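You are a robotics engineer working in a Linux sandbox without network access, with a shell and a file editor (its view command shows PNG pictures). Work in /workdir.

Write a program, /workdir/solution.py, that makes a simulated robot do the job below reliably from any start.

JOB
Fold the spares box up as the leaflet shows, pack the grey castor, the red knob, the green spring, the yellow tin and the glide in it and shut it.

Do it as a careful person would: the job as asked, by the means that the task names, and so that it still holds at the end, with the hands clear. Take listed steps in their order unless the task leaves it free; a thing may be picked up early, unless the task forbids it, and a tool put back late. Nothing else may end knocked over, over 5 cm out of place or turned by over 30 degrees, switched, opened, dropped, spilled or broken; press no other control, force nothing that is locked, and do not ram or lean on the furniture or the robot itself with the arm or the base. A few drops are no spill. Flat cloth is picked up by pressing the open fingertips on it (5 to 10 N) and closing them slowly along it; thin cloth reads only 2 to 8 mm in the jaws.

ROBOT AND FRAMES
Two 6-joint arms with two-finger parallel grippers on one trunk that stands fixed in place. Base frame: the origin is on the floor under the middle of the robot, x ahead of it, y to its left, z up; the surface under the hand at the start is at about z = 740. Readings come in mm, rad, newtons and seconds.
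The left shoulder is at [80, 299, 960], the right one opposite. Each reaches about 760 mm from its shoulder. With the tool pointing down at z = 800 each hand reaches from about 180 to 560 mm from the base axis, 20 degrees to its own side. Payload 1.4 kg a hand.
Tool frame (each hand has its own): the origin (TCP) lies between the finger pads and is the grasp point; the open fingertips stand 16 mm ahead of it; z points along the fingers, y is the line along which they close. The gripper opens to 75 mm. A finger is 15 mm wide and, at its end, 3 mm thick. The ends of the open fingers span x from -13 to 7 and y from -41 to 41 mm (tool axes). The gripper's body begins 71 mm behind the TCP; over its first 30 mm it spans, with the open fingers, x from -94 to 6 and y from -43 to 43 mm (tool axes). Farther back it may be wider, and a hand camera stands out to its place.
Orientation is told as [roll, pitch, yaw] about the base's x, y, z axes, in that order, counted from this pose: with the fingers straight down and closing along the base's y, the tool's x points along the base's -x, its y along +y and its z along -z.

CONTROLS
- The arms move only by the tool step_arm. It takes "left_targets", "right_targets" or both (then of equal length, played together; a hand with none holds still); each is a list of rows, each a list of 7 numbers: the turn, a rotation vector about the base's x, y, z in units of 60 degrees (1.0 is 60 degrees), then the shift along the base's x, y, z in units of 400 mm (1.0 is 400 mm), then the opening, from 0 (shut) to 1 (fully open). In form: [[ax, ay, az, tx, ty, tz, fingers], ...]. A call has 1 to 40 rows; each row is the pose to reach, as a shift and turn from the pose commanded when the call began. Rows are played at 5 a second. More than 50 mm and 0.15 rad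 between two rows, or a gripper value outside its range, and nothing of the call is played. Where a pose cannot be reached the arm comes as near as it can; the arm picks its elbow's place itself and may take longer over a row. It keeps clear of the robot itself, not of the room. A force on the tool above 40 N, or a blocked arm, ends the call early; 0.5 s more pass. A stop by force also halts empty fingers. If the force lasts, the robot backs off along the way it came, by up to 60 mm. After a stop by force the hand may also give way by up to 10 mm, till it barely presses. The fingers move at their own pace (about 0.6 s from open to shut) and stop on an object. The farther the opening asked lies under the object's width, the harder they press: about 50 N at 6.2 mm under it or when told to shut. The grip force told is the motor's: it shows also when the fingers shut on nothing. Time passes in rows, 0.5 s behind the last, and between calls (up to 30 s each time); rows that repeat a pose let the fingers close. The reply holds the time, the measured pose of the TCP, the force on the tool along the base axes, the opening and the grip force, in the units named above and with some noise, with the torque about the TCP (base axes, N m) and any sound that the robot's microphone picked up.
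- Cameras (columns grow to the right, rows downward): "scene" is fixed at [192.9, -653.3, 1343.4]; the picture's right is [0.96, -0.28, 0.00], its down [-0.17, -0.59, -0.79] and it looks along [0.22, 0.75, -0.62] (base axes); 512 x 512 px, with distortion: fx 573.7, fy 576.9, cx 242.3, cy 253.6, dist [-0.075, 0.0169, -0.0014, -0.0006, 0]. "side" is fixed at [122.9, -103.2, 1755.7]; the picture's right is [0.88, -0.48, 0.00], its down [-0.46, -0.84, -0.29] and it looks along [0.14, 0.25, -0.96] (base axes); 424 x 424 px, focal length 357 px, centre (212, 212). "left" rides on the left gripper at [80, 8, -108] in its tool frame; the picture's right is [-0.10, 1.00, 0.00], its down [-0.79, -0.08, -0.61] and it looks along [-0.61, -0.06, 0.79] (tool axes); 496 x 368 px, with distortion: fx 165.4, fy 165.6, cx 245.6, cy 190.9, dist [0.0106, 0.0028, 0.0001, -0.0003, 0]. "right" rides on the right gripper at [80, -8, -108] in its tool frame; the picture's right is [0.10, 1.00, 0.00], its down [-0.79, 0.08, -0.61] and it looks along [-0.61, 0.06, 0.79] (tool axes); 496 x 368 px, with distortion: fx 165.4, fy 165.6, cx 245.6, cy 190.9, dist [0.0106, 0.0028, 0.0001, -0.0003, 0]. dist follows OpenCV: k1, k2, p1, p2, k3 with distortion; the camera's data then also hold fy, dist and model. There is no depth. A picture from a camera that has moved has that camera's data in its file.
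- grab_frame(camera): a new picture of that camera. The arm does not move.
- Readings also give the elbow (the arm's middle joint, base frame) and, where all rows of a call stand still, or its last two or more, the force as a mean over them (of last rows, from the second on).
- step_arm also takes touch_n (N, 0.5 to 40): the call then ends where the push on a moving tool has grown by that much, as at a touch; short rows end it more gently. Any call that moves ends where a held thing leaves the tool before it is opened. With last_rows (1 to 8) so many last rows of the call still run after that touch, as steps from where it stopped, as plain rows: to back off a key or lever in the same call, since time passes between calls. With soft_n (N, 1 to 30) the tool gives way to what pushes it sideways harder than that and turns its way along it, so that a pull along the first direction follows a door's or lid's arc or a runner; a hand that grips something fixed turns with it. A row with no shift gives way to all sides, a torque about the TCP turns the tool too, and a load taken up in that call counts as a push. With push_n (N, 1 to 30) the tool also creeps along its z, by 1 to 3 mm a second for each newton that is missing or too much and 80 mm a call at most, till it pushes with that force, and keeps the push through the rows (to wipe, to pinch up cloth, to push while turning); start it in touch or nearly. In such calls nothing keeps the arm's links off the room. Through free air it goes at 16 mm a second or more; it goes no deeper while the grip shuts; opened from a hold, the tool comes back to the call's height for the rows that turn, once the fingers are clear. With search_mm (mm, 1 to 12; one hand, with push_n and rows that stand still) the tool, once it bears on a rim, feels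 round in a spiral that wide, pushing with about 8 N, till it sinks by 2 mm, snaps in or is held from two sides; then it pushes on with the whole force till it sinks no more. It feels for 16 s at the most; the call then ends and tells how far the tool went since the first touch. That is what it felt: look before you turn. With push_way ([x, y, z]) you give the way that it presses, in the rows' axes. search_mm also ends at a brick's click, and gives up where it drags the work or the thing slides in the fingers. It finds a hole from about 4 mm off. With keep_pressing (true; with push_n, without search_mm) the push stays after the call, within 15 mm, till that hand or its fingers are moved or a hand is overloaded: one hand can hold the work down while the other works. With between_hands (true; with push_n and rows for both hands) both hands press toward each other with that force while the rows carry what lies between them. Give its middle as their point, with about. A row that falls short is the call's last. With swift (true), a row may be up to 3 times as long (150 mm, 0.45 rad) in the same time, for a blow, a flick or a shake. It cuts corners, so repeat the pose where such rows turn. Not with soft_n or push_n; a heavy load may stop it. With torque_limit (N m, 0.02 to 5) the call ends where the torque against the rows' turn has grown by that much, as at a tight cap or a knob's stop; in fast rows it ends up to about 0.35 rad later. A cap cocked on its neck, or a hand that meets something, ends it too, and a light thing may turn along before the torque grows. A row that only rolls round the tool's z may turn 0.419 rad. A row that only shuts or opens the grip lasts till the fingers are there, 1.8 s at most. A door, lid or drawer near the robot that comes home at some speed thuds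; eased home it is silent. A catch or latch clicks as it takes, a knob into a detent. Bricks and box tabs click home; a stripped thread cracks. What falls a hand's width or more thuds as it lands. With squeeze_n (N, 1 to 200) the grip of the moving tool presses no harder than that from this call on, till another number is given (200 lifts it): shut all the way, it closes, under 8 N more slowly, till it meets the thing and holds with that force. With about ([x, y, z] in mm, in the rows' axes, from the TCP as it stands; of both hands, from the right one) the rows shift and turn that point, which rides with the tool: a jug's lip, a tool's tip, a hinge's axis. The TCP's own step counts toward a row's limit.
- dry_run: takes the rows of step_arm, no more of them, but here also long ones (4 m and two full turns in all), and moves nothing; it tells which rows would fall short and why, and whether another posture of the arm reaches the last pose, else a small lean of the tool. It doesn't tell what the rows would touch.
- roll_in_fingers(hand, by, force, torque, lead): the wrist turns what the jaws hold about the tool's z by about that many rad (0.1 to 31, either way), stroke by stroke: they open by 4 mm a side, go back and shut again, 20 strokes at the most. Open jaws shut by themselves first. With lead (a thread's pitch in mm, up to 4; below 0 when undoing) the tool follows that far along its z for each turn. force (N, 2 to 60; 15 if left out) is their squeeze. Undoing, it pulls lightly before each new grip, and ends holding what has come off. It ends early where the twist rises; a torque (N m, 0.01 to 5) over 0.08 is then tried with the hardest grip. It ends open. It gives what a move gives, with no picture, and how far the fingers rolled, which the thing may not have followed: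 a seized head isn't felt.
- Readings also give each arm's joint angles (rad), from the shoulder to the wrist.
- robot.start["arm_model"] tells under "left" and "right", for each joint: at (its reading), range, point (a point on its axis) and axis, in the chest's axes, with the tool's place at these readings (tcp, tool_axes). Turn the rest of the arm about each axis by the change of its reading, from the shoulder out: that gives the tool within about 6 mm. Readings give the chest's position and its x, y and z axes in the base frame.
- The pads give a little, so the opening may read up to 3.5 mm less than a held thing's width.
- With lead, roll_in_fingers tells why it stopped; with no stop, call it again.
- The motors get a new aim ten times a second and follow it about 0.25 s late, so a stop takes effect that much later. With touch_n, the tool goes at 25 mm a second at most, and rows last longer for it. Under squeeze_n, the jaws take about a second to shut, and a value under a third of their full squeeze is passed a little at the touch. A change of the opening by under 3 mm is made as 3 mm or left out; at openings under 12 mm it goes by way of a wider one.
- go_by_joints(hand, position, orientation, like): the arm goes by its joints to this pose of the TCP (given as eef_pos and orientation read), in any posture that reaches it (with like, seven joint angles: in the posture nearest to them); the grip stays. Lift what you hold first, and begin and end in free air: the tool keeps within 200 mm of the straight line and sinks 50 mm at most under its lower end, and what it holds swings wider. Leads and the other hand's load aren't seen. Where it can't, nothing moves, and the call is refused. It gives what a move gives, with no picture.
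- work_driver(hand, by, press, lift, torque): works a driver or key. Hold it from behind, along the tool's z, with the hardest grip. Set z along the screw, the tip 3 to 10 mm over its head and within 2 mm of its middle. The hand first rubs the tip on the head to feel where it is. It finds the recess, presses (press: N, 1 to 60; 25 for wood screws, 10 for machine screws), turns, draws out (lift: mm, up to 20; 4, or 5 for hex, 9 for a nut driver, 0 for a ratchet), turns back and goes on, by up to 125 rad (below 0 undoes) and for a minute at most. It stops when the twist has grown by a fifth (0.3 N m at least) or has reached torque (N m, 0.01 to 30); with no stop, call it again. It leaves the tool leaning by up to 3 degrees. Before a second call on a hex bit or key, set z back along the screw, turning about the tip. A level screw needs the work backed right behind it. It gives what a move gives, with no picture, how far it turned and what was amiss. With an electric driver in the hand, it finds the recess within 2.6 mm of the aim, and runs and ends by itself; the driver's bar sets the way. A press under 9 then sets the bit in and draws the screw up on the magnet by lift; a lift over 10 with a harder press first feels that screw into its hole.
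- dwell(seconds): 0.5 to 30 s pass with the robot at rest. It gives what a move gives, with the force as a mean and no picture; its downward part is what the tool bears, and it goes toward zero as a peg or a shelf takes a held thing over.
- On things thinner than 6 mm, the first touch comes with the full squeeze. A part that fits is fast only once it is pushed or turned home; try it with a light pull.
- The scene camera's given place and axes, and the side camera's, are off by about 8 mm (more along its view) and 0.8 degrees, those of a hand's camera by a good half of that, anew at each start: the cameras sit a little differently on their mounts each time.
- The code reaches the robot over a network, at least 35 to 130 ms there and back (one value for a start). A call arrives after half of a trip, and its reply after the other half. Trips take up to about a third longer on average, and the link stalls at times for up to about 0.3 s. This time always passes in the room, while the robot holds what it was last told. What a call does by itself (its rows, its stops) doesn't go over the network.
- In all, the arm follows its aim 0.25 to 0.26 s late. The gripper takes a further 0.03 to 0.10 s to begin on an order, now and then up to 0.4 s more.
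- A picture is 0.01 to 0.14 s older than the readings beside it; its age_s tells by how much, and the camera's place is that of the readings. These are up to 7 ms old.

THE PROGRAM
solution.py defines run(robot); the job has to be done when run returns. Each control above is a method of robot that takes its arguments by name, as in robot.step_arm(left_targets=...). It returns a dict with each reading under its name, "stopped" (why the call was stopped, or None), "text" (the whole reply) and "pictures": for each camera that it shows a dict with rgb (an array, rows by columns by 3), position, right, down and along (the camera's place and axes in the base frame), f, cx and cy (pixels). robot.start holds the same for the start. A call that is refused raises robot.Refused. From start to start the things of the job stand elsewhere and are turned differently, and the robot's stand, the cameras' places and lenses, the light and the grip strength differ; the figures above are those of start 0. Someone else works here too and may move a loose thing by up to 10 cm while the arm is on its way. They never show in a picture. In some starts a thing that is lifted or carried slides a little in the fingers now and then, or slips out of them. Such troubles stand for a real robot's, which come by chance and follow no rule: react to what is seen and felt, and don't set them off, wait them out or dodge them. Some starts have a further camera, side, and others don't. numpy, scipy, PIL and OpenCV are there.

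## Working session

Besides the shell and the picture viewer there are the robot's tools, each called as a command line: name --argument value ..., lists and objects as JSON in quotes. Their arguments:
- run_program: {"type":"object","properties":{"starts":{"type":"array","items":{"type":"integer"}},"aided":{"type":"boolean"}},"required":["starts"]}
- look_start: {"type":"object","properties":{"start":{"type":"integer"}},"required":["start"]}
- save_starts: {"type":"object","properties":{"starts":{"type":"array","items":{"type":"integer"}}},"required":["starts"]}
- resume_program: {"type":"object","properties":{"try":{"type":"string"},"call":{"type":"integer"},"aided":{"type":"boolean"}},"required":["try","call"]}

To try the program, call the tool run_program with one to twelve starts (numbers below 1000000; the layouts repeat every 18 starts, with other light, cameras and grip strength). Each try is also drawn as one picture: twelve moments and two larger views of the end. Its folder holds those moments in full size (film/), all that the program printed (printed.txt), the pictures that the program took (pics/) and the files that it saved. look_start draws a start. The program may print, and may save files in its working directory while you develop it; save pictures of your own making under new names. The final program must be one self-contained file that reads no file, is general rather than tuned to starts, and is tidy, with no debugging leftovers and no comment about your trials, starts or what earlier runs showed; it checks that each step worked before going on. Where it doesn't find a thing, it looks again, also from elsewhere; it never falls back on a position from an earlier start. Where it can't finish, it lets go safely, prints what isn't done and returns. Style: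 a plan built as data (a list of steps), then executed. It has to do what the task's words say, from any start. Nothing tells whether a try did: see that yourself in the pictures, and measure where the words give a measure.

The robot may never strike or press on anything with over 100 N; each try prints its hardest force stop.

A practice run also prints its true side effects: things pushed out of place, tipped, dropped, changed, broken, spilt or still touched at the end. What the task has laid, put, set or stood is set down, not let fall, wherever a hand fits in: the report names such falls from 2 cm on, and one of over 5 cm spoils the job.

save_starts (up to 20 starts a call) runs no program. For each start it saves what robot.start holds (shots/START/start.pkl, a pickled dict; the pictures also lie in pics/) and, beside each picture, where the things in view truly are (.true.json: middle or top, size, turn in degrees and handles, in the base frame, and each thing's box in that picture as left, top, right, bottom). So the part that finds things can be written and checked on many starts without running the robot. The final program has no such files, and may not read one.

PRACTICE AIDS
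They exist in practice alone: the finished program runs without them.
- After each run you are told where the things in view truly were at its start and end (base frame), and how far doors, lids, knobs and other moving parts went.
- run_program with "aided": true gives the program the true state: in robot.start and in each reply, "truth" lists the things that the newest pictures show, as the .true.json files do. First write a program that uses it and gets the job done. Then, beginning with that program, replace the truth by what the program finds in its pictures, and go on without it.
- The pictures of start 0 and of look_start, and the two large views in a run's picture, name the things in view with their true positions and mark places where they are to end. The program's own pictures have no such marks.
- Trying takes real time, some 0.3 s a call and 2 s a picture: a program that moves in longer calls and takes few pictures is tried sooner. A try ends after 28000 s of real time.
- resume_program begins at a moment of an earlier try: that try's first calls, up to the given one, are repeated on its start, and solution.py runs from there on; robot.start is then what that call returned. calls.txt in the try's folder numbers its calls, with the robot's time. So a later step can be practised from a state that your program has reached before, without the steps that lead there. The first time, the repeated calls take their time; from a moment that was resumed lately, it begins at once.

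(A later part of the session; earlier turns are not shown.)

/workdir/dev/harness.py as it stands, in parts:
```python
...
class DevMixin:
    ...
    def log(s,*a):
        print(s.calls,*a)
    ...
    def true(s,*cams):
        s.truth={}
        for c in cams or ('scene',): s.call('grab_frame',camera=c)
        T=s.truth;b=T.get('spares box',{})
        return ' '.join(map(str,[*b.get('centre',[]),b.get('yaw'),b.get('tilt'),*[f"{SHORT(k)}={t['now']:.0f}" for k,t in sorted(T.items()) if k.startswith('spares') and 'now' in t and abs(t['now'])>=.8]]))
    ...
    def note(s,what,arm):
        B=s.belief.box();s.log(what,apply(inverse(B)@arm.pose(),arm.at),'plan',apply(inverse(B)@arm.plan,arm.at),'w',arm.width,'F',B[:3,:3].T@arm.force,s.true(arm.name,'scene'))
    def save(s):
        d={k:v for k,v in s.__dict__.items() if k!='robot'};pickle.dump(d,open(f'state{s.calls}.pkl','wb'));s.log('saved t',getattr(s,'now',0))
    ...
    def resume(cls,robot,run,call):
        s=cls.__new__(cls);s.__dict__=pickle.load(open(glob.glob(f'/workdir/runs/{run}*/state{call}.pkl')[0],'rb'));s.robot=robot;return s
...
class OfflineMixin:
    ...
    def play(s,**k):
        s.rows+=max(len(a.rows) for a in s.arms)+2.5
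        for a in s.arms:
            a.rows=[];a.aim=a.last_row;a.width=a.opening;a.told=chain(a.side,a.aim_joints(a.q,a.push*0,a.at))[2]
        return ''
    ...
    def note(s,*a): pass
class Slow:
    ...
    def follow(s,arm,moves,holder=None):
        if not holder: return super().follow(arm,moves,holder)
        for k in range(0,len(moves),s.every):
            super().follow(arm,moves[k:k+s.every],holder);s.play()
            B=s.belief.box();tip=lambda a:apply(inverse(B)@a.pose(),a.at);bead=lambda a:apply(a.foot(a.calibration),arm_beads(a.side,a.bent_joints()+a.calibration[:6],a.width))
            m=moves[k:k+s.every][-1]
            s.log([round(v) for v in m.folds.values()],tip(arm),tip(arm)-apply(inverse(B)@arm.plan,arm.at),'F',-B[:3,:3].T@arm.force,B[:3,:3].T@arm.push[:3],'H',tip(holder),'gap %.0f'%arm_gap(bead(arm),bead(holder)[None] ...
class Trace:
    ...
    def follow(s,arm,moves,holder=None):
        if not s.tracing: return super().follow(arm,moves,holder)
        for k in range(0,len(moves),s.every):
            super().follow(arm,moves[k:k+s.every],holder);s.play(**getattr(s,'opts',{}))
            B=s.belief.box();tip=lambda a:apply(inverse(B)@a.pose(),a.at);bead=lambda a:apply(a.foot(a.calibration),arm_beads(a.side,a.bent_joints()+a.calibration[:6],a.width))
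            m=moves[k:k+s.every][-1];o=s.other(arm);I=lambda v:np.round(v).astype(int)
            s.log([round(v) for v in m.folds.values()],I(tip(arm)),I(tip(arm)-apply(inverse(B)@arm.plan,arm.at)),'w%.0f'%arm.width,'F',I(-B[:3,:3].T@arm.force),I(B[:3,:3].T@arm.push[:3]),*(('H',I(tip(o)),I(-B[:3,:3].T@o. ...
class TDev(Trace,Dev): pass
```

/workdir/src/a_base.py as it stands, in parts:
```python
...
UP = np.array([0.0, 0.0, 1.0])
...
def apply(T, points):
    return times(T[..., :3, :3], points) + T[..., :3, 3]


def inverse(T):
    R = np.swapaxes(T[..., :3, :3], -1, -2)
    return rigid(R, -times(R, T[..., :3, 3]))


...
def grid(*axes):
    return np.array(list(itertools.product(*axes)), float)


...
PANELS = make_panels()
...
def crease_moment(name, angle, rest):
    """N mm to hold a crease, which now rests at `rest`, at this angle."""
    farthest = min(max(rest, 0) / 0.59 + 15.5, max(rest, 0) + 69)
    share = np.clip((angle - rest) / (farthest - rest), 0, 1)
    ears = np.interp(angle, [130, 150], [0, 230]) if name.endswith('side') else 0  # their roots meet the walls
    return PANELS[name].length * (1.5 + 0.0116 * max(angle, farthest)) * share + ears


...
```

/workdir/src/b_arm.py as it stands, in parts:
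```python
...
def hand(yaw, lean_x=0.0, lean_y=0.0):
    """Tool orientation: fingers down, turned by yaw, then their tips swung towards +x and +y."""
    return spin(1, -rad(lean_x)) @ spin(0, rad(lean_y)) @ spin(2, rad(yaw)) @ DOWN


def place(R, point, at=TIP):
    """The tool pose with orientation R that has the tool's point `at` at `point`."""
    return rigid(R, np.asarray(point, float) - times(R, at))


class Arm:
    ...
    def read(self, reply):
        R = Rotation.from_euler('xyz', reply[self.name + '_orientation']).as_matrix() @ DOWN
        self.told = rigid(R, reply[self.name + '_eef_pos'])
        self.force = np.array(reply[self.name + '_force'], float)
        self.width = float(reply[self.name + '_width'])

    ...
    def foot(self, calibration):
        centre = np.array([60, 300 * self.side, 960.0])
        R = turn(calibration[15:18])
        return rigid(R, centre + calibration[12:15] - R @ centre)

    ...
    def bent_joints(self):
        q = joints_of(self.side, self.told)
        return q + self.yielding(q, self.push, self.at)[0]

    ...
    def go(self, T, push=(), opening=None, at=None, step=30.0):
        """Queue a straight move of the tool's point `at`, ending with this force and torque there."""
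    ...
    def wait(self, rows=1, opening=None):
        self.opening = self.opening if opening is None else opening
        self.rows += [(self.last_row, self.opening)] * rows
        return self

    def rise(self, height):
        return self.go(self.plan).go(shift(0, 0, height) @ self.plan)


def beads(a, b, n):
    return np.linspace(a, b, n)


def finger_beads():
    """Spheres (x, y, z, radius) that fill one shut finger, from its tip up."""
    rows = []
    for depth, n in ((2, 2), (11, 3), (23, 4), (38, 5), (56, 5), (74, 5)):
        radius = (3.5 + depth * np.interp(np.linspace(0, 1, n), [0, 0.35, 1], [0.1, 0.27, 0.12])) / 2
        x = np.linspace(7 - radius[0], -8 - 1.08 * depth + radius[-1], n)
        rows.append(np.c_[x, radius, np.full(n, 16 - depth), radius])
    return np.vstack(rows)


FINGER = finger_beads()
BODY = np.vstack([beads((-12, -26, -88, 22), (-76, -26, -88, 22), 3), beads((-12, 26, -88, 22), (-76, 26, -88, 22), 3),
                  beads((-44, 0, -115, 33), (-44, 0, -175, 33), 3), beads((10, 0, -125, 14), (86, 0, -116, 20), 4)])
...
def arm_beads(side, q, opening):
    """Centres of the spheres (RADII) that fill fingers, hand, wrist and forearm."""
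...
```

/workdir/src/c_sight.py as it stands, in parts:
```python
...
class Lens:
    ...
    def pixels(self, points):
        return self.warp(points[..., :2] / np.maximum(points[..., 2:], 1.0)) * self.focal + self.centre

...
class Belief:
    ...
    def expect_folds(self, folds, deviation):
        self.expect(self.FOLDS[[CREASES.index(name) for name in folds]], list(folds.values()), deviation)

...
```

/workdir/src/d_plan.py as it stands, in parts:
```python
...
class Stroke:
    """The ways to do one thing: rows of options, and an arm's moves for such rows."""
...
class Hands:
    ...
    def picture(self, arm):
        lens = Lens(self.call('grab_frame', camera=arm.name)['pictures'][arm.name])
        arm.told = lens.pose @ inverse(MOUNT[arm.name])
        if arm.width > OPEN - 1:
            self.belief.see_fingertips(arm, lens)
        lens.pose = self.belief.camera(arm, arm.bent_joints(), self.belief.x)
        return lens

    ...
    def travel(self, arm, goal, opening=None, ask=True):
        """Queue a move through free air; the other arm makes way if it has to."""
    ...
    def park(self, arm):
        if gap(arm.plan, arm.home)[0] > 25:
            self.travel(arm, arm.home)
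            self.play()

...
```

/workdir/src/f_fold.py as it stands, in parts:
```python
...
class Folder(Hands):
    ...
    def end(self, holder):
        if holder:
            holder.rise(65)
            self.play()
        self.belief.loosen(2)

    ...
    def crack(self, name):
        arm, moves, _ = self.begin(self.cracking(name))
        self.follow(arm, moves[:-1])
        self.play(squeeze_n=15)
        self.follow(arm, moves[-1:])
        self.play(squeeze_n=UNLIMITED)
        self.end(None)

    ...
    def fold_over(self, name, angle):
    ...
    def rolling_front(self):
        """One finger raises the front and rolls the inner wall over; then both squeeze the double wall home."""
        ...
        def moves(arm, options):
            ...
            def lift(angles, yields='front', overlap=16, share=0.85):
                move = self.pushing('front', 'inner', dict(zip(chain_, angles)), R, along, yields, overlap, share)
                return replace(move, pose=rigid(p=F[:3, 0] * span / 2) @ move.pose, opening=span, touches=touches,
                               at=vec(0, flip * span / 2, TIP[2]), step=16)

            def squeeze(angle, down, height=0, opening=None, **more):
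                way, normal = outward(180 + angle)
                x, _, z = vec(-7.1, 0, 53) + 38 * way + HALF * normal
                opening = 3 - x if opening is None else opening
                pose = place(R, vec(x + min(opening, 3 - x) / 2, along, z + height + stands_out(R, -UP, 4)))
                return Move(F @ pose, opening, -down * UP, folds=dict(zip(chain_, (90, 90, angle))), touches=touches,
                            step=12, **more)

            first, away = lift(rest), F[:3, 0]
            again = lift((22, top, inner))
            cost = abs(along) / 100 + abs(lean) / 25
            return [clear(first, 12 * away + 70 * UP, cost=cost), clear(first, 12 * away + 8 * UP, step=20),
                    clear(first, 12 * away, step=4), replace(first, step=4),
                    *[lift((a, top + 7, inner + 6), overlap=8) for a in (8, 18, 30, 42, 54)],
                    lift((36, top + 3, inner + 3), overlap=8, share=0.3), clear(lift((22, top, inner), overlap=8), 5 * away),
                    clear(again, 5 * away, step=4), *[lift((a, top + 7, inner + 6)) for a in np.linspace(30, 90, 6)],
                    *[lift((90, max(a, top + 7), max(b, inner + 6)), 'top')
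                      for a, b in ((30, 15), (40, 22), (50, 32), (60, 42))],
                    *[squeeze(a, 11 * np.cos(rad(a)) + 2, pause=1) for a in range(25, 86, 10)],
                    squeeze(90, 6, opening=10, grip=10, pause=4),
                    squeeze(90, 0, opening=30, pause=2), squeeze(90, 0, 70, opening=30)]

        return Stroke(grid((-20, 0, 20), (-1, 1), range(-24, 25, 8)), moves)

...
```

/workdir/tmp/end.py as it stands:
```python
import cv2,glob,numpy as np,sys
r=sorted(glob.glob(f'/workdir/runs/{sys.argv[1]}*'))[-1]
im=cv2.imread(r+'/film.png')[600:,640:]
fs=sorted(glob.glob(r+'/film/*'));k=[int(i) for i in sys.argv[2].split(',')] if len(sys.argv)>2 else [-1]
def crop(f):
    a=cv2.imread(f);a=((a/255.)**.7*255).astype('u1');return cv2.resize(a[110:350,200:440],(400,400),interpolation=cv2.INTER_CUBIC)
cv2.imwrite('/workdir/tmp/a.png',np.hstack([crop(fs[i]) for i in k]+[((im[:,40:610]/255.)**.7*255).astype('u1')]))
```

View /workdir/tmp/a.png

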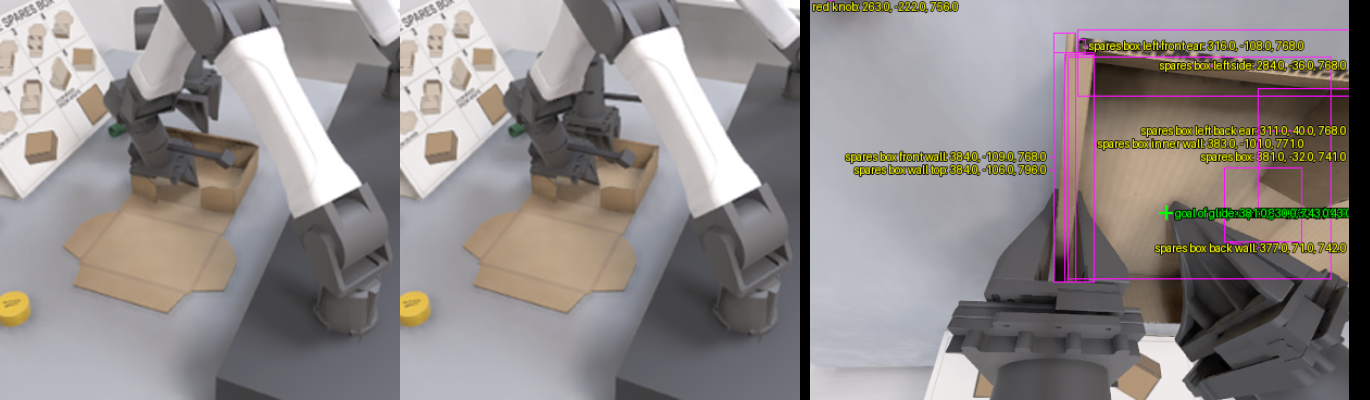

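```bash
cd /workdir && python - <<'E'
p='src/a_base.py';s=open(p).read()
s=s.replace("""    return PANELS[name].length * (1.5""","""    share *= 0.5 if name in ('top', 'inner') else 1
    return PANELS[name].length * (1.5""")
open(p,'w').write(s)
p='src/f_fold.py';s=open(p).read()
a=s.index("                    *[lift((90, max(a, top + 7)");b=s.index("        return Stroke(grid((-20, 0, 20), (-1, 1)")
s=s[:a]+"""                    *[lift((90, a, max(15, inner)), 'top') for a in (30, 45, 60, 75)],
                    *[squeeze(a, 3) for a in range(20, 71, 10)], squeeze(80, 2, -4, pause=2),
                    squeeze(90, 2, -6, opening=20, pause=1), squeeze(90, 2, -6, opening=10, grip=10, pause=4),
                    squeeze(90, 0, opening=30, pause=2), squeeze(90, 0, 70, opening=30)]

"""+s[b:]
open(p,'w').write(s)
E
cat > solution.py <<'E'
import sys; sys.path.insert(0,'/workdir/dev')
from harness import *
def run(robot):
    J=TDev.resume(robot,'037',196);holder,arm=J.arms
    moves=J.rolling_front().moves(arm,np.array([0.,1,0]))
    J.follow(arm,moves[:-15],holder);J.play();J.tracing=True;J.every=2
    J.follow(arm,moves[-15:-3],holder);J.save();J.cam=None
    L=J.picture(arm);im=cv2.resize(((L.image[...,::-1]/255.)**.55*255).astype('u1'),None,fx=3,fy=3,interpolation=cv2.INTER_CUBIC)
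    P=apply(inverse(L.pose)@holder.foot(holder.calibration),arm_beads(1,holder.bent_joints()+holder.calibration[:6],0))
    for p,r in zip(P,RADII):
        if p[2]>30: cv2.circle(im,tuple(((L.pixels(p)+.5)*3).astype(int)),int(r/p[2]*L.focal[0]*3),(0,255,0),1)
    cv2.imwrite('beads.png',im)
    arm.wait(5,0);J.play();J.note('shut',arm)
    arm.go(arm.plan,-10*UP).wait(1);J.play();J.note('down',arm)
    arm.go(arm.plan).wait(3,30);J.play();J.note('open',arm)
    arm.rise(70);J.play();J.end(holder);J.log(J.true('left','right','scene'));J.save()
E
```

```text
(no output)
```

resume_program --try "037_start4" --call 196 --aided true

```text
start 4: the program ran to its end; ended at 374 s after 29 calls; force stops 0; side effects: none; picture: runs/038_start4/film.png
truly, at the start (base frame, mm): spares box middle [380.0, -38.0, 741.0], turned 2.0 degrees; grey castor middle [300.0, -300.0, 760.0], turned -85.0 degrees; spares box inside top [380.0, -37.0, 743.0], turned 2.0 degrees; red knob middle [263.0, -222.0, 756.0], turned -17.0 degrees; green spring middle [606.0, -134.0, 753.0], turned 162.0 degrees; yellow tin middle [490.0, 369.0, 751.0], turned 37.0 degrees; glide middle [667.0, 225.0, 760.0], turned 63.0 degrees; spares box wall top middle [386.0, -171.0, 741.0], turned to -0.0 degrees (shut 90.0, open 0.0); spares box front wall middle [384.0, -142.0, 741.0], turned to -0.0 degrees (shut 90.0, open 0.0); spares box inner wall middle [387.0, -201.0, 741.0], turned to -0.0 degrees (shut 90.0, open 0.0); spares box left front ear middle [262.0, -146.0, 741.0], turned to -0.0 degrees (shut 90.0, open 0.0); grey castor wheels middle [277.0, -302.0, 760.0], turned to -0.0 degrees (shut 0.0, open 360.0); spares box right front ear middle [507.0, -136.0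, 741.0], turned to -0.0 degrees (shut 90.0, open 0.0); spares box left side middle [257.0, -43.0, 741.0], turned to 0.0 degrees (shut 90.0, open 0.0); spares box left lid wing middle [260.0, 162.0, 741.0], turned to 0.0 degrees (shut 90.0, open 0.0); spares box lid middle [373.0, 163.0, 741.0], turned to 0.0 degrees (shut 90.0, open 0.0)
truly, at the end (base frame, mm): spares box middle [381.0, -32.0, 741.0], turned 2.0 degrees; grey castor middle [300.0, -300.0, 760.0], turned -85.0 degrees; spares box inside top [380.0, -31.0, 743.0], turned 2.0 degrees; red knob middle [263.0, -222.0, 756.0], turned -17.0 degrees; green spring middle [606.0, -134.0, 753.0], turned 162.0 degrees; yellow tin middle [490.0, 369.0, 751.0], turned 37.0 degrees; glide middle [667.0, 225.0, 760.0], turned 63.0 degrees; spares box wall top middle [383.0, -106.0, 795.0], turned to 79.1 degrees (shut 90.0, open 0.0); spares box inner wall middle [383.0, -102.0, 770.0], turned to 100.0 degrees (shut 90.0, open 0.0); spares box front wall middle [384.0, -109.0, 768.0], turned to 89.6 degrees (shut 90.0, open 0.0); spares box right front ear middle [451.0, -103.0, 768.0], turned to 89.6 degrees (shut 90.0, open 0.0); spares box left front ear middle [316.0, -108.0, 768.0], turned to 89.6 degrees (shut 90.0, open 0.0); spares box left back ear middle [310.0, 40.0, 768.0], turned to 87.3 degrees (shut 90.0, open 0.0); spares box right back ear middle [446.0, 54.0, 768.0], turned to 70.0 degrees (shut 90.0, open 0.0); spares box left side middle [284.0, -36.0, 768.0], turned to 89.4 degrees (shut 90.0, open 0.0); spares box back wall middle [377.0, 71.0, 742.0], turned to 0.1 degrees (shut 90.0, open 0.0)
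truly, parts that move: spares box wall top turns from 90 (shut) to 0 (open) degrees: -0 at the start, -0 to 98.3 on the way, 79.1 at the end; spares box front wall turns from 90 (shut) to 0 (open) degrees: -0 at the start, -0 to 90.5 on the way, 89.6 at the end; spares box inner wall turns from 90 (shut) to 0 (open) degrees: -0 at the start, -0 to 103.6 on the way, 100 at the end; spares box left front ear turns from 90 (shut) to 0 (open) degrees: -0 at the start, -41.5 to 162.5 on the way, 89.6 at the end; grey castor wheels turns from 0 (shut) to 360 (open) degrees: -0 at the start, -0 to -0 on the way, -0 at the end; spares box right front ear turns from 90 (shut) to 0 (open) degrees: -0 at the start, -0 to 90 on the way, 89.6 at the end; spares box left side turns from 90 (shut) to 0 (open) degrees: 0 at the start, 0 to 92 on the way, 89.4 at the end; spares box left lid wing turns from 90 (shut) to 0 (open) degrees: 0 at the start, 0 to 0.1 on the way, 0.1 at the end
200 [90, 45, 15] [  0 -40  81] [0 1 1] w52 F [-1  2 -4] [ 0  1 -4] H [-7 16  8] [  0  -3 -20] g53 381 -32 741 2 0 front=90 inner=15 Lbe=87 Lfe=90 Lside=89 Rbe=70 Rfe=90 wall top=46
202 [90, 75, 15] [ -1 -32  53] [-1  1 -5] w52 F [ 0  0 -5] [ 0 -1 -4] H [-8 16  8] [  2  -2 -21] g37 381 -32 741 2 0 front=90 inner=14 Lbe=87 Lfe=90 Lside=89 Rbe=70 Rfe=90 wall top=84
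204 [90, 90, 30] [ -1 -57  40] [-1  1  3] w44 F [ 0  0 -6] [ 0  0 -3] H [-7 16  8] [  2  -2 -20] g31 381 -32 741 2 0 front=90 inner=17 Lbe=87 Lfe=90 Lside=90 Rbe=69 Rfe=90 wall top=97
206 [90, 90, 50] [  0 -61  34] [0 1 8] w36 F [ 0 -1 -8] [ 0  0 -3] H [-7 16  8] [  1  -3 -20] g33 381 -32 741 2 0 front=90 inner=30 Lbe=87 Lfe=90 Lside=90 Rbe=69 Rfe=90 wall top=98
208 [90, 90, 70] [  0 -67  26] [0 0 7] w23 F [ 0 -1 -7] [ 0  0 -3] H [-7 16  8] [  1  -1 -21] g37 381 -32 741 2 0 front=90 inner=57 Lbe=87 Lfe=90 Lside=90 Rbe=69 Rfe=90 wall top=98
210 [90, 90, 90] [  1 -68  14] [1 5 4] w21 F [-2 -1 -5] [ 0  0 -2] H [-7 16  8] [  1  -2 -20] g43 381 -32 741 2 0 front=89 inner=73 Lbe=87 Lfe=90 Lside=90 Rbe=69 Rfe=90 wall top=90
210 saved t 364.2
214 shut [  0.1 -73.   14.2] plan [ -0.  -73.7  10.4] w 8.7 F [2.5 0.1 5.1] 381.0 -32.0 741.0 2.0 0 front=90 inner=104 Lbe=87 Lfe=90 Lside=89 Rbe=70 Rfe=90 wall top=77
217 down [  0.5 -73.6  15.2] plan [ -0.  -73.7  10.4] w 8.7 F [-2.7 -0.7 14.7] 381.0 -32.0 741.0 2.0 0 front=90 inner=102 Lbe=87 Lfe=90 Lside=90 Rbe=70 Rfe=90 wall top=78
220 open [ -0.9 -73.6  11. ] plan [ -0.  -73.7  10.4] w 29.6 F [-1.  -0.9  1.9] 381.0 -32.0 741.0 2.0 0 front=90 inner=100 Lbe=87 Lfe=90 Lside=89 Rbe=70 Rfe=90 wall top=79
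225 381.0 -32.0 741.0 2.0 0 front=90 inner=100 Lbe=87 Lfe=90 Lside=89 Rbe=70 Rfe=90 wall top=79
225 saved t 373.9
```

```bash
cd /workdir && grep -l -i -E "click|sound|thud" runs/*/printed.txt | head; python - <<'E'
import cv2,glob,numpy as np
a=cv2.imread('/workdir/runs/038_start4/beads.png')[400:1104,600:1488]
fs=sorted(glob.glob('/workdir/runs/038_start4/pics/*_left.png'));b=cv2.imread(fs[-1]);b=cv2.resize(((b/255.)**.7*255).astype('u1')[40:320,80:400],None,fx=2,fy=2,interpolation=cv2.INTER_CUBIC)
b=cv2.copyMakeBorder(b,0,704-560,0,0,0)
cv2.imwrite('/workdir/tmp/a.png',np.hstack([a,b]))
E
```

```text
(no output)
```

View /workdir/tmp/a.png

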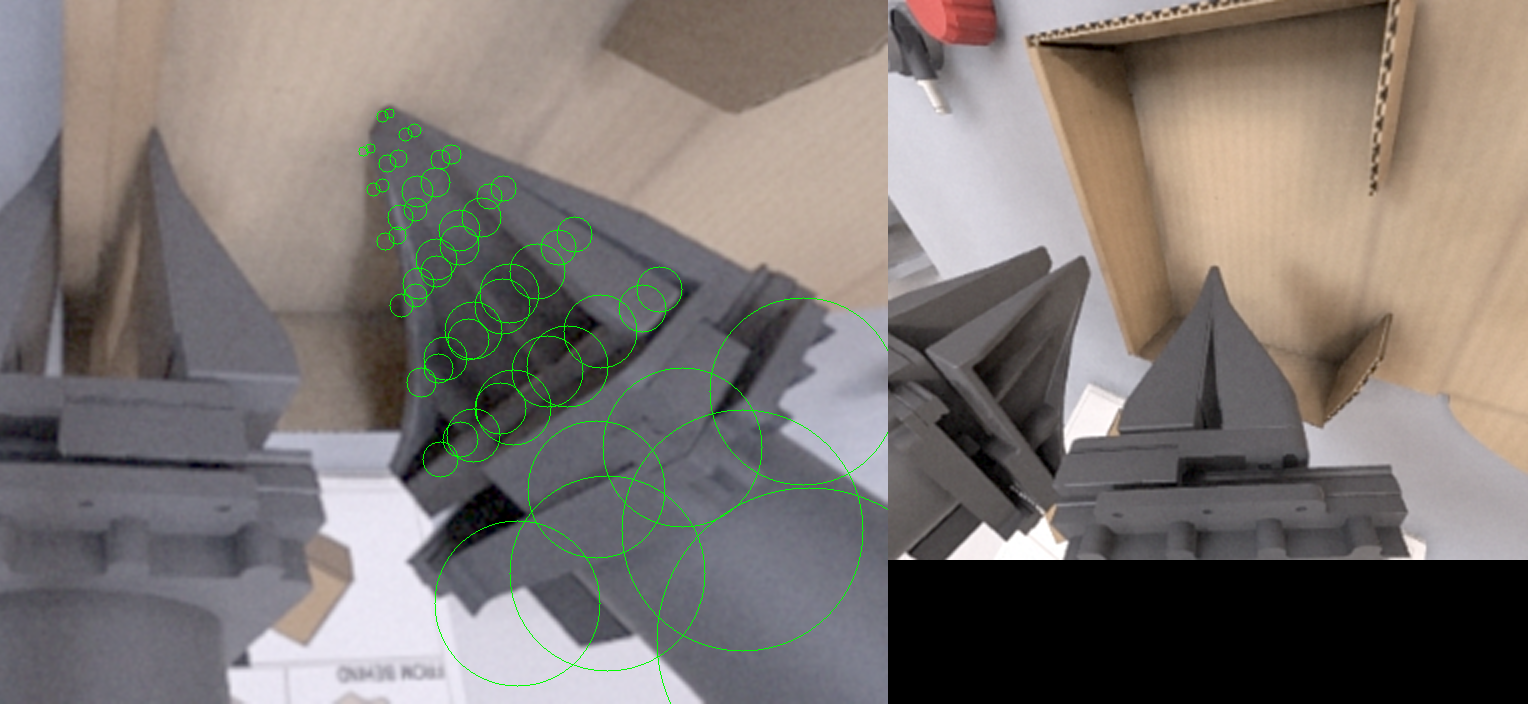

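```bash
cd /workdir && python - <<'E'
p='src/b_arm.py';s=open(p).read()
s=s.replace("""        radius = (3.5 + depth * np.interp(np.linspace(0, 1, n), [0, 0.35, 1], [0.1, 0.27, 0.12])) / 2
""","""        taper = np.interp(np.linspace(0, 1, n), [0, 0.35, 1], [0.3 if depth > 30 else 0.12, 0.28, 0.12])
        radius = (3.5 + depth * taper) / 2
""")
s=s.replace("beads((-12, -26, -88, 22), (-76, -26, -88, 22), 3), beads((-12, 26, -88, 22), (-76, 26, -88, 22), 3)","beads((-10, -29, -86, 23), (-76, -26, -86, 23), 3), beads((-10, 29, -86, 23), (-76, 26, -86, 23), 3)")
open(p,'w').write(s)
E
cat > solution.py <<'E'
import sys; sys.path.insert(0,'/workdir/dev')
from harness import *
def run(robot):
    J=TDev.resume(robot,'038',225);J.belief.expect_folds({'front':90,'top':80,'inner':100},1)
    l,r=J.arms;J.park(l);B=J.belief.box()
    J.travel(r,B@place(hand(0),[30,-73,75]),0);r.go(B@place(hand(0),[30,-73,56]),-15*UP,step=5).wait(2);print(J.play()[-330:]);J.note('pressed',r);r.rise(50);J.play()
    for n,a in (('right wing',168),('left wing',168),('flap',176)):
        J.crack(n);J.log('cracked',J.true('left','right','scene'));J.belief.expect_folds({n:12},3);J.save()
        J.fold_over(n,a);J.log('folded',J.true('left','right','scene'));J.save()
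E
```

```text
(no output)
```

resume_program --try "038_start4" --call 225 --aided true

```text
start 4: the program crashed; ended at 442 s after 63 calls; force stops 0; side effects: none; picture: runs/039_start4/film.png
truly, at the start (base frame, mm): spares box middle [380.0, -38.0, 741.0], turned 2.0 degrees; grey castor middle [300.0, -300.0, 760.0], turned -85.0 degrees; spares box inside top [380.0, -37.0, 743.0], turned 2.0 degrees; red knob middle [263.0, -222.0, 756.0], turned -17.0 degrees; green spring middle [606.0, -134.0, 753.0], turned 162.0 degrees; yellow tin middle [490.0, 369.0, 751.0], turned 37.0 degrees; glide middle [667.0, 225.0, 760.0], turned 63.0 degrees; spares box wall top middle [386.0, -171.0, 741.0], turned to -0.0 degrees (shut 90.0, open 0.0); spares box front wall middle [384.0, -142.0, 741.0], turned to -0.0 degrees (shut 90.0, open 0.0); spares box inner wall middle [387.0, -201.0, 741.0], turned to -0.0 degrees (shut 90.0, open 0.0); spares box left front ear middle [262.0, -146.0, 741.0], turned to -0.0 degrees (shut 90.0, open 0.0); grey castor wheels middle [277.0, -302.0, 760.0], turned to -0.0 degrees (shut 0.0, open 360.0); spares box right front ear middle [507.0, -136.0, 741.0], turned to -0.0 degrees (shut 90.0, open 0.0); spares box left side middle [257.0, -43.0, 741.0], turned to 0.0 degrees (shut 90.0, open 0.0); spares box left lid wing middle [260.0, 162.0, 741.0], turned to 0.0 degrees (shut 90.0, open 0.0); spares box lid middle [373.0, 163.0, 741.0], turned to 0.0 degrees (shut 90.0, open 0.0)
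truly, at the end (base frame, mm): spares box middle [380.0, -33.0, 742.0], turned 3.0 degrees; grey castor middle [300.0, -300.0, 760.0], turned -85.0 degrees; spares box inside top [380.0, -31.0, 743.0], turned 3.0 degrees; red knob middle [263.0, -222.0, 756.0], turned -17.0 degrees; green spring middle [606.0, -134.0, 753.0], turned 162.0 degrees; yellow tin middle [490.0, 369.0, 751.0], turned 37.0 degrees; glide middle [667.0, 225.0, 760.0], turned 63.0 degrees; spares box right lid wing middle [460.0, 176.0, 762.0], turned to 92.8 degrees (shut 90.0, open 0.0); spares box left back ear middle [308.0, 38.0, 768.0], turned to 87.1 degrees (shut 90.0, open 0.0); spares box left lid wing middle [257.0, 165.0, 742.0], turned to 0.4 degrees (shut 90.0, open 0.0); spares box back wall middle [374.0, 70.0, 742.0], turned to -0.1 degrees (shut 90.0, open 0.0); spares box lid middle [369.0, 168.0, 741.0], turned to 0.1 degrees (shut 90.0, open 0.0); spares box right back ear middle [444.0, 54.0, 768.0], turned to 70.0 degrees (shut 90.0, open 0.0); spares box left side middle [283.0, -38.0, 768.0], turned to 89.4 degrees (shut 90.0, open 0.0); spares box lid flap middle [364.0, 261.0, 742.0], turned to 0.3 degrees (shut 90.0, open 0.0); spares box right side middle [476.0, -28.0, 768.0], turned to 89.4 degrees (shut 90.0, open 0.0)
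truly, parts that move: spares box wall top turns from 90 (shut) to 0 (open) degrees: -0 at the start, -0 to 98.3 on the way, 81.5 at the end; spares box front wall turns from 90 (shut) to 0 (open) degrees: -0 at the start, -0 to 90.5 on the way, 89.5 at the end; spares box inner wall turns from 90 (shut) to 0 (open) degrees: -0 at the start, -0 to 103.6 on the way, 97.7 at the end; spares box left front ear turns from 90 (shut) to 0 (open) degrees: -0 at the start, -0 to 90.1 on the way, 89.6 at the end; grey castor wheels turns from 0 (shut) to 360 (open) degrees: -0 at the start, -0 to -0 on the way, -0 at the end; spares box right front ear turns from 90 (shut) to 0 (open) degrees: -0 at the start, -0 to 90 on the way, 89.6 at the end; spares box left side turns from 90 (shut) to 0 (open) degrees: 0 at the start, 0 to 90.1 on the way, 89.4 at the end; spares box left lid wing turns from 90 (shut) to 0 (open) degrees: 0 at the start, 0 to 0.4 on the way, 0.4 at the end
0 Rwing=17 Rside=89
269 [62] [136 206  21] [15 -1 -9] w0 F [-10   1   2] [-6  0  1] H [-63 142   7] [  4   2 -20] g48 380 -33 742 3 0 Lbe=87 Lside=89 Rbe=70 Rwing=33 Rside=89
271 [28] [144 207  13] [0 0 1] w0 F [ 8 -3 -1] [0 0 0] H [-61 141   7] [ -1  -3 -21] g39 380 -33 742 3 0 Lbe=87 Lside=89 Rbe=70 Rwing=13 Rside=89
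273 [36] [141 206  11] [ 5 -1 -2] w0 F [-11   1   1] [-8  0  1] H [-63 142   7] [  3  -5 -19] g43 380 -33 742 3 0 Lbe=87 Lside=89 Rbe=70 Rwing=18 Rside=89
275 [64] [135 206  22] [15 -1 -5] w0 F [-11   0   1] [-6  0  1] H [-63 142   7] [  5   4 -19] g49 380 -33 742 3 0 Lbe=87 Lside=89 Rbe=70 Rwing=35 Rside=89
277 [92] [119 206  38] [20 -2  5] w0 F [-12  -1  -5] [-9  0 -2] H [-63 142   7] [  4   0 -18] g56 380 -33 742 3 0 Lbe=87 Lside=89 Rbe=70 Rwing=64 Rside=89
279 [120] [ 72 206  21] [ -9  -1 -10] w0 F [-2 -1 -3] [-8  0 -7] H [-63 142   7] [  4   2 -20] g47 380 -33 742 3 0 Lbe=87 Lside=89 Rbe=70 Rwing=152 Rside=89
281 [148] [ 57 208  10] [-10   0 -11] w0 F [-6  0 -9] [ -4   0 -11] H [-63 142   7] [  4   1 -20] g41 380 -33 742 3 0 Lbe=87 Lside=89 Rbe=70 Rwing=172 Rside=89
283 over 169 [ -4.1  -0.2 -11.3] [ 57.5 207.6  10.3] plan [ 67.8 207.1  21.2] w 0.0 F [ 5.6 -0.2  8.9] 380.0 -33.0 742.0 3.0 0 Lbe=87 Lfe=90 Lside=89 Rbe=70 Rwing=172 Rside=89
285 [112] [ 72 210  28] [-14   3  -5] w0 F [ 2 -1  0] [-2  0 -2] H [-62 142   7] [  1  -2 -21] g49 380 -33 742 3 0 Lbe=87 Lfe=90 Lside=89 Rbe=70 Rwing=138 Rside=89
287 [80] [116 205  76] [ 0 -2  0] w0 F [ 9 -3  0] [0 0 0] H [-61 141   8] [ -1  -2 -20] g64 380 -33 742 3 0 Lbe=87 Lfe=90 Lside=89 Rbe=70 Rwing=93 Rside=89
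288 !! None ['right hand out of reach, approached as far as the arm can: row 8 (row 8: the arm would meet the other arm; short by 15.0 mm and 0.0 rad)']
Traceback (most recent call last):
  File "solution.py", line 9, in run
    J.fold_over(n,a);J.log('folded',J.true('left','right','scene'));J.save()
    ~~~~~~~~~~~^^^^^
  File "/workdir/src/f_fold.py", line 207, in fold_over
    self.end(holder)
    ~~~~~~~~^^^^^^^^
  File "/workdir/src/f_fold.py", line 90, in end
    self.play()
    ~~~~~~~~~^^
  File "/workdir/src/d_plan.py", line 90, in play
    raise Trouble(f'a move was cut short: {reply["stopped"] or "out of reach"}')
a_base.Trouble: a move was cut short: out of reach
```

```bash
cd /workdir && cut -c1-200 runs/039_start4/printed.txt | head -26
```

```text
227 !! None ['heard: click, click']
: 0.0
right_grip_force: 39.9
right_joint angles: [0.459, 0.852, 0.0, 1.304, 1.063, 1.58, 0.38]
right_elbow: [256.0, -203.0, 1133.8]
right joints allow a turn about the tool's z of: [1.571, -2.443]
chest position: [-0.2, -0.1, 959.9]
chest axes: [[1.0, 0.0, 0.0003], [0.0, 1.0, -0.0001], [-0.0003, 0.0001, 1.0]]
heard: click, click
229 pressed [ 24.8 -75.9  59.6] plan [ 30. -73.  56.] w 0.0 F [ 2.1  2.1 18.6] 381.0 -32.0 741.0 2.0 0 front=90 inner=98 Lbe=87 Lfe=90 Lside=89 Rbe=70 Rfe=90 Rside=89 wall top=82
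230 choose 0.0 ('left', array([217.,   1.,   0.]), None) 0.2s
235 [] [ 66 218   9] [-1  1  0] w75 F [ 5 -1 -2] [0 0 0] 381 -32 741 2 0 Lbe=87 Rbe=70 Rside=89 wall top=82
237 [] [ 65 218   6] [-2  1  3] w74 F [  5   0 -22] [  0   0 -19] 381 -32 741 2 0 Lbe=87 Rbe=70 Rside=89
239 [] [ 72 218   4] [5 1 1] w57 F [ -5   1 -21] [ -4   0 -19] 380 -33 742 2 0 Lbe=87 Rbe=70 Rwing=7 Rside=89 wall top=82
241 [] [ 71 218   4] [4 1 1] w57 F [ -6   1 -21] [ -7   0 -18] 380 -33 742 2 0 Lbe=87 Rbe=70 Rwing=17 Rside=89 wall top=82
243 [] [ 72 218   3] [5 1 0] w56 F [ -6   0 -21] [ -8   0 -18] 380 -33 742 2 0 Lbe=87 Rbe=70 Rwing=27 Rside=89 wall top=82
245 [] [ 72 218   3] [5 1 0] w55 F [ -5   1 -20] [ -8   0 -18] 380 -33 742 2 0 Lbe=87 Rbe=70 Rwing=8 Rside=89 wall top=82
247 [] [ 80 217   7] [13  0  4] w74 F [  0   0 -13] [  0   0 -15] 380 -33 742 2 0 Lbe=87 Rbe=70 Rwing=8 Rside=89 wall top=82
249 [] [ 69 217   4] [2 0 1] w75 F [ 6 -3 -2] [0 0 0] 380 -33 742 3 0 Lbe=87 Rbe=70 Rwing=8 Rside=89 wall top=82
251 [] [ 67 218  64] [0 1 1] w75 F [ 2 -1  2] [0 0 0] 380 -33 742 3 0 Lbe=87 Rbe=70 Rwing=8 Rside=89 wall top=82
254 cracked 380.0 -33.0 742.0 3.0 0 Lbe=87 Rbe=70 Rwing=8 Rside=89 wall top=82
254 saved t 403.4
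254 choose 1.85 ('left', array([207.2, -60. ,   0. ,   0. ]), array([-60., 142., 135.,   0.,   0.])) 1.1s
258 [] [-65 140   6] [-5 -2  3] w0 F [  0  -2 -16] [  0   0 -11] 380 -33 742 3 0 Lbe=87 Lside=89 Rbe=70 Rwing=8 Rside=89
263 [12] [150 205   9] [-2 -2  1] w0 F [-3  1  0] [0 0 0] H [-62 141   7] [ -1  -1 -21] g34 380 -33 742 3 0 Lbe=87 Lside=89 Rbe=70 Rwing=8 Rside=89
265 [12] [145 206   1] [ 2 -2  0] w0 F [-4  1  1] [-2  0  0] H [-62 141   7] [  3   2 -20] g37 380 -33 742 3 0 Lbe=87 Lside=89 Rbe=70 Rwing=8 Rside=89
```

```bash
cd /workdir && sed -i 's/holder.rise(65)/holder.rise(18)/' src/f_fold.py && cat > solution.py <<'E'
import sys; sys.path.insert(0,'/workdir/dev')
from harness import *
def run(robot):
    J=TDev.resume(robot,'039',254);J.tracing=False
    J.fold_over('right wing',168);J.log('folded',J.true('left','right','scene'));J.save()
    for n,a in (('flap',176),('left wing',168)):
        J.crack(n);J.log('cracked',J.true('left','right','scene'));J.belief.expect_folds({n:10},3);J.save()
        J.fold_over(n,a);J.log('folded',J.true('left','right','scene'));J.save()
E
```

```text
(no output)
```

resume_program --try "039_start4" --call 254 --aided true

```text
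start 4: the program crashed; ended at 510 s after 74 calls; force stops 0; side effects: none; picture: runs/040_start4/film.png
truly, at the start (base frame, mm): spares box middle [380.0, -38.0, 741.0], turned 2.0 degrees; grey castor middle [300.0, -300.0, 760.0], turned -85.0 degrees; spares box inside top [380.0, -37.0, 743.0], turned 2.0 degrees; red knob middle [263.0, -222.0, 756.0], turned -17.0 degrees; green spring middle [606.0, -134.0, 753.0], turned 162.0 degrees; yellow tin middle [490.0, 369.0, 751.0], turned 37.0 degrees; glide middle [667.0, 225.0, 760.0], turned 63.0 degrees; spares box wall top middle [386.0, -171.0, 741.0], turned to -0.0 degrees (shut 90.0, open 0.0); spares box front wall middle [384.0, -142.0, 741.0], turned to -0.0 degrees (shut 90.0, open 0.0); spares box inner wall middle [387.0, -201.0, 741.0], turned to -0.0 degrees (shut 90.0, open 0.0); spares box left front ear middle [262.0, -146.0, 741.0], turned to -0.0 degrees (shut 90.0, open 0.0); grey castor wheels middle [277.0, -302.0, 760.0], turned to -0.0 degrees (shut 0.0, open 360.0); spares box right front ear middle [507.0, -136.0, 741.0], turned to -0.0 degrees (shut 90.0, open 0.0); spares box left side middle [257.0, -43.0, 741.0], turned to 0.0 degrees (shut 90.0, open 0.0); spares box left lid wing middle [260.0, 162.0, 741.0], turned to 0.0 degrees (shut 90.0, open 0.0); spares box lid middle [373.0, 163.0, 741.0], turned to 0.0 degrees (shut 90.0, open 0.0)
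truly, at the end (base frame, mm): spares box middle [379.0, -30.0, 741.0], turned 4.0 degrees; grey castor middle [300.0, -300.0, 760.0], turned -85.0 degrees; spares box inside top [379.0, -29.0, 743.0], turned 4.0 degrees; red knob middle [263.0, -222.0, 756.0], turned -17.0 degrees; green spring middle [606.0, -134.0, 753.0], turned 162.0 degrees; yellow tin middle [490.0, 369.0, 751.0], turned 37.0 degrees; glide middle [667.0, 225.0, 760.0], turned 63.0 degrees; spares box left lid wing middle [255.0, 167.0, 746.0], turned to 14.3 degrees (shut 90.0, open 0.0); spares box lid flap middle [363.0, 237.0, 763.0], turned to 100.8 degrees (shut 90.0, open 0.0); spares box lid middle [367.0, 170.0, 741.0], turned to 0.0 degrees (shut 90.0, open 0.0); spares box left back ear middle [308.0, 40.0, 768.0], turned to 87.0 degrees (shut 90.0, open 0.0); spares box back wall middle [373.0, 73.0, 741.0], turned to -0.0 degrees (shut 90.0, open 0.0); grey castor wheels middle [277.0, -302.0, 760.0], turned to -0.0 degrees (shut 0.0, open 360.0); spares box left side middle [283.0, -36.0, 768.0], turned to 89.4 degrees (shut 90.0, open 0.0); spares box right back ear middle [443.0, 57.0, 768.0], turned to 70.0 degrees (shut 90.0, open 0.0); spares box right lid wing middle [478.0, 181.0, 748.0], turned to 18.0 degrees (shut 90.0, open 0.0)
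truly, parts that move: spares box wall top turns from 90 (shut) to 0 (open) degrees: -0 at the start, -0 to 81.5 on the way, 81.5 at the end; spares box front wall turns from 90 (shut) to 0 (open) degrees: -0 at the start, -0 to 89.6 on the way, 89.5 at the end; spares box inner wall turns from 90 (shut) to 0 (open) degrees: -0 at the start, -0 to 100 on the way, 97.7 at the end; spares box left front ear turns from 90 (shut) to 0 (open) degrees: -0 at the start, -0 to 89.6 on the way, 89.6 at the end; grey castor wheels turns from 0 (shut) to 360 (open) degrees: -0 at the start, -0 to -0 on the way, -0 at the end; spares box right front ear turns from 90 (shut) to 0 (open) degrees: -0 at the start, -0 to -0 on the way, -0 at the end; spares box left side turns from 90 (shut) to 0 (open) degrees: 0 at the start, 0 to 89.4 on the way, 89.4 at the end; spares box left lid wing turns from 90 (shut) to 0 (open) degrees: 0 at the start, 0 to 14.3 on the way, 14.3 at the end
.0 742.0 3.0 0 Lbe=87 Lside=89 Rbe=70 Rwing=8 Rside=89
281 over 19 [-9.1 -0.4  0.9] [140.8 206.9   1.6] plan [141.3 207.1   2.3] w 0.0 F [ 5.5 -0.2  2.3] 379.0 -34.0 742.0 3.0 0 Lbe=87 Lside=89 Rbe=70 Rwing=3 Rside=89
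284 over 11 [-11.4  -0.6   1.1] [141.  206.5   4.5] plan [139.2 207.1   7.3] w 0.0 F [11.1 -0.6  0.8] 379.0 -34.0 742.0 3.0 0 Lbe=87 Lside=89 Rbe=70 Rwing=6 Rside=89
290 folded 380.0 -33.0 742.0 4.0 0 Lbe=87 Lside=89 Rbe=70 Rwing=18 Rside=89
290 saved t 445.4
290 choose 0.1 ('left', array([0., 1., 0.]), None) 0.1s
298 cracked 380.0 -31.0 742.0 4.0 0 Lbe=87 flap=16 Rbe=70 Rwing=18 wall top=82
298 saved t 462.5
298 choose 2.0 ('left', array([ 31.7, -90. , -24. ,   0. ]), array([-60., 160., -45.,   0.,   0.])) 1.1s
306 over 169 [  0.2  -3.4 -16.3] [-34.1 242.    9.3] plan [-31.7 245.   15.2] w 0.0 F [ 2.8  2.8 12. ] 380.0 -31.0 742.0 4.0 0 Lbe=87 Lside=89 flap=172 Rbe=70 Rwing=18 Rside=89
309 over 171 [ -0.2   3.5 -19.8] [-34.9 239.1   9. ] plan [-31.7 232.    5.1] w 0.0 F [ 0.3  4.5 28. ] 380.0 -31.0 742.0 4.0 0 Lbe=87 Lside=89 flap=172 Rbe=70 Rwing=18 Rside=89
312 over 171 [ -0.3   4.  -22.3] [-36.1 238.8   8.9] plan [-31.7 232.    5.1] w 0.0 F [ 0.4  3.9 28.1] 380.0 -31.0 742.0 4.0 0 Lbe=87 Lside=89 flap=172 Rbe=70 Rwing=18 Rside=89
315 over 174 [ -0.3   4.4 -24.8] [-38.6 238.9   7.2] plan [-31.7 232.    5.1] w 0.0 F [ 0.4  3.1 30.1] 380.0 -31.0 742.0 4.0 0 Lbe=87 Lside=89 flap=172 Rbe=70 Rwing=18 Rside=89
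320 folded 380.0 -31.0 742.0 4.0 0 Lbe=87 Lside=89 flap=101 Rbe=70 Rwing=18 Rside=89
320 saved t 491.2
320 choose 0.7 ('left', array([-217.,   -1.,   -8.]), None) 0.1s
328 cracked 379.0 -30.0 741.0 4.0 0 Lbe=87 Lwing=14 Lside=89 flap=101 Rbe=70 Rwing=18
328 saved t 509.4
328 choose inf None 0.3s
Traceback (most recent call last):
  File "solution.py", line 8, in run
    J.fold_over(n,a);J.log('folded',J.true('left','right','scene'));J.save()
    ~~~~~~~~~~~^^^^^
  File "/workdir/src/f_fold.py", line 191, in fold_over
    arm, moves, holder = self.begin(self.folding_over(name, angle), self.holding_for(name))
                         ~~~~~~~~~~^^^^^^^^^^^^^^^^^^^^^^^^^^^^^^^^^^^^^^^^^^^^^^^^^^^^^^^^
  File "/workdir/src/f_fold.py", line 68, in begin
    raise Trouble('no room for the hands')
a_base.Trouble: no room for the hands
```

```bash
cd /workdir && cut -c1-200 runs/040_start4/printed.txt | head -9; python tmp/end.py 040 2,3
```

```text
254 choose 1.85 ('left', array([207.2, -60. ,   0. ,   0. ]), array([-60., 142., 135.,   0.,   0.])) 1.2s
263 over 39 [ -4.1  -0.2 -11.3] [136.7 205.1  17.4] plan [ 67.8 207.1  21.2] w 0.0 F [14.3  2.2  3. ] 379.0 -34.0 742.0 3.0 0 Lbe=87 Lside=89 Rbe=70 Rwing=19 Rside=89
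266 over 29 [-7.4 -0.4  0.7] [136.1 206.9  17.9] plan [130.1 207.1  19.8] w 0.0 F [-0.7  2.3  1.5] 379.0 -34.0 742.0 3.0 0 Lbe=87 Lside=89 Rbe=70 Rwing=25 Rside=89
269 over 23 [-9.2 -0.5  0.9] [138.2 206.9  13.9] plan [135.2 207.1  14.1] w 0.0 F [ 4.3 -0.   2.5] 379.0 -34.0 742.0 3.0 0 Lbe=87 Lside=89 Rbe=70 Rwing=19 Rside=89
272 over 20 [-11.   -0.5   1. ] [139.2 206.9  11.7] plan [137.6 207.1  10.3] w 0.0 F [4.1 0.6 2.7] 379.0 -34.0 742.0 3.0 0 Lbe=87 Lside=89 Rbe=70 Rwing=16 Rside=89
275 over 16 [-11.4  -0.6   1.1] [140.  207.    8.8] plan [138.8 207.1   8.1] w 0.0 F [3.8 0.6 2.2] 379.0 -34.0 742.0 3.0 0 Lbe=87 Lside=89 Rbe=70 Rwing=12 Rside=89
278 over 12 [-10.6  -0.5   1. ] [140.5 207.    5.6] plan [140.1 207.1   5.3] w 0.0 F [2.2 0.7 3.1] 379.0 -34.0 742.0 3.0 0 Lbe=87 Lside=89 Rbe=70 Rwing=8 Rside=89
281 over 19 [-9.1 -0.4  0.9] [140.8 206.9   1.6] plan [141.3 207.1   2.3] w 0.0 F [ 5.5 -0.2  2.3] 379.0 -34.0 742.0 3.0 0 Lbe=87 Lside=89 Rbe=70 Rwing=3 Rside=89
284 over 11 [-11.4  -0.6   1.1] [141.  206.5   4.5] plan [139.2 207.1   7.3] w 0.0 F [11.1 -0.6  0.8] 379.0 -34.0 742.0 3.0 0 Lbe=87 Lside=89 Rbe=70 Rwing=6 Rside=89
```

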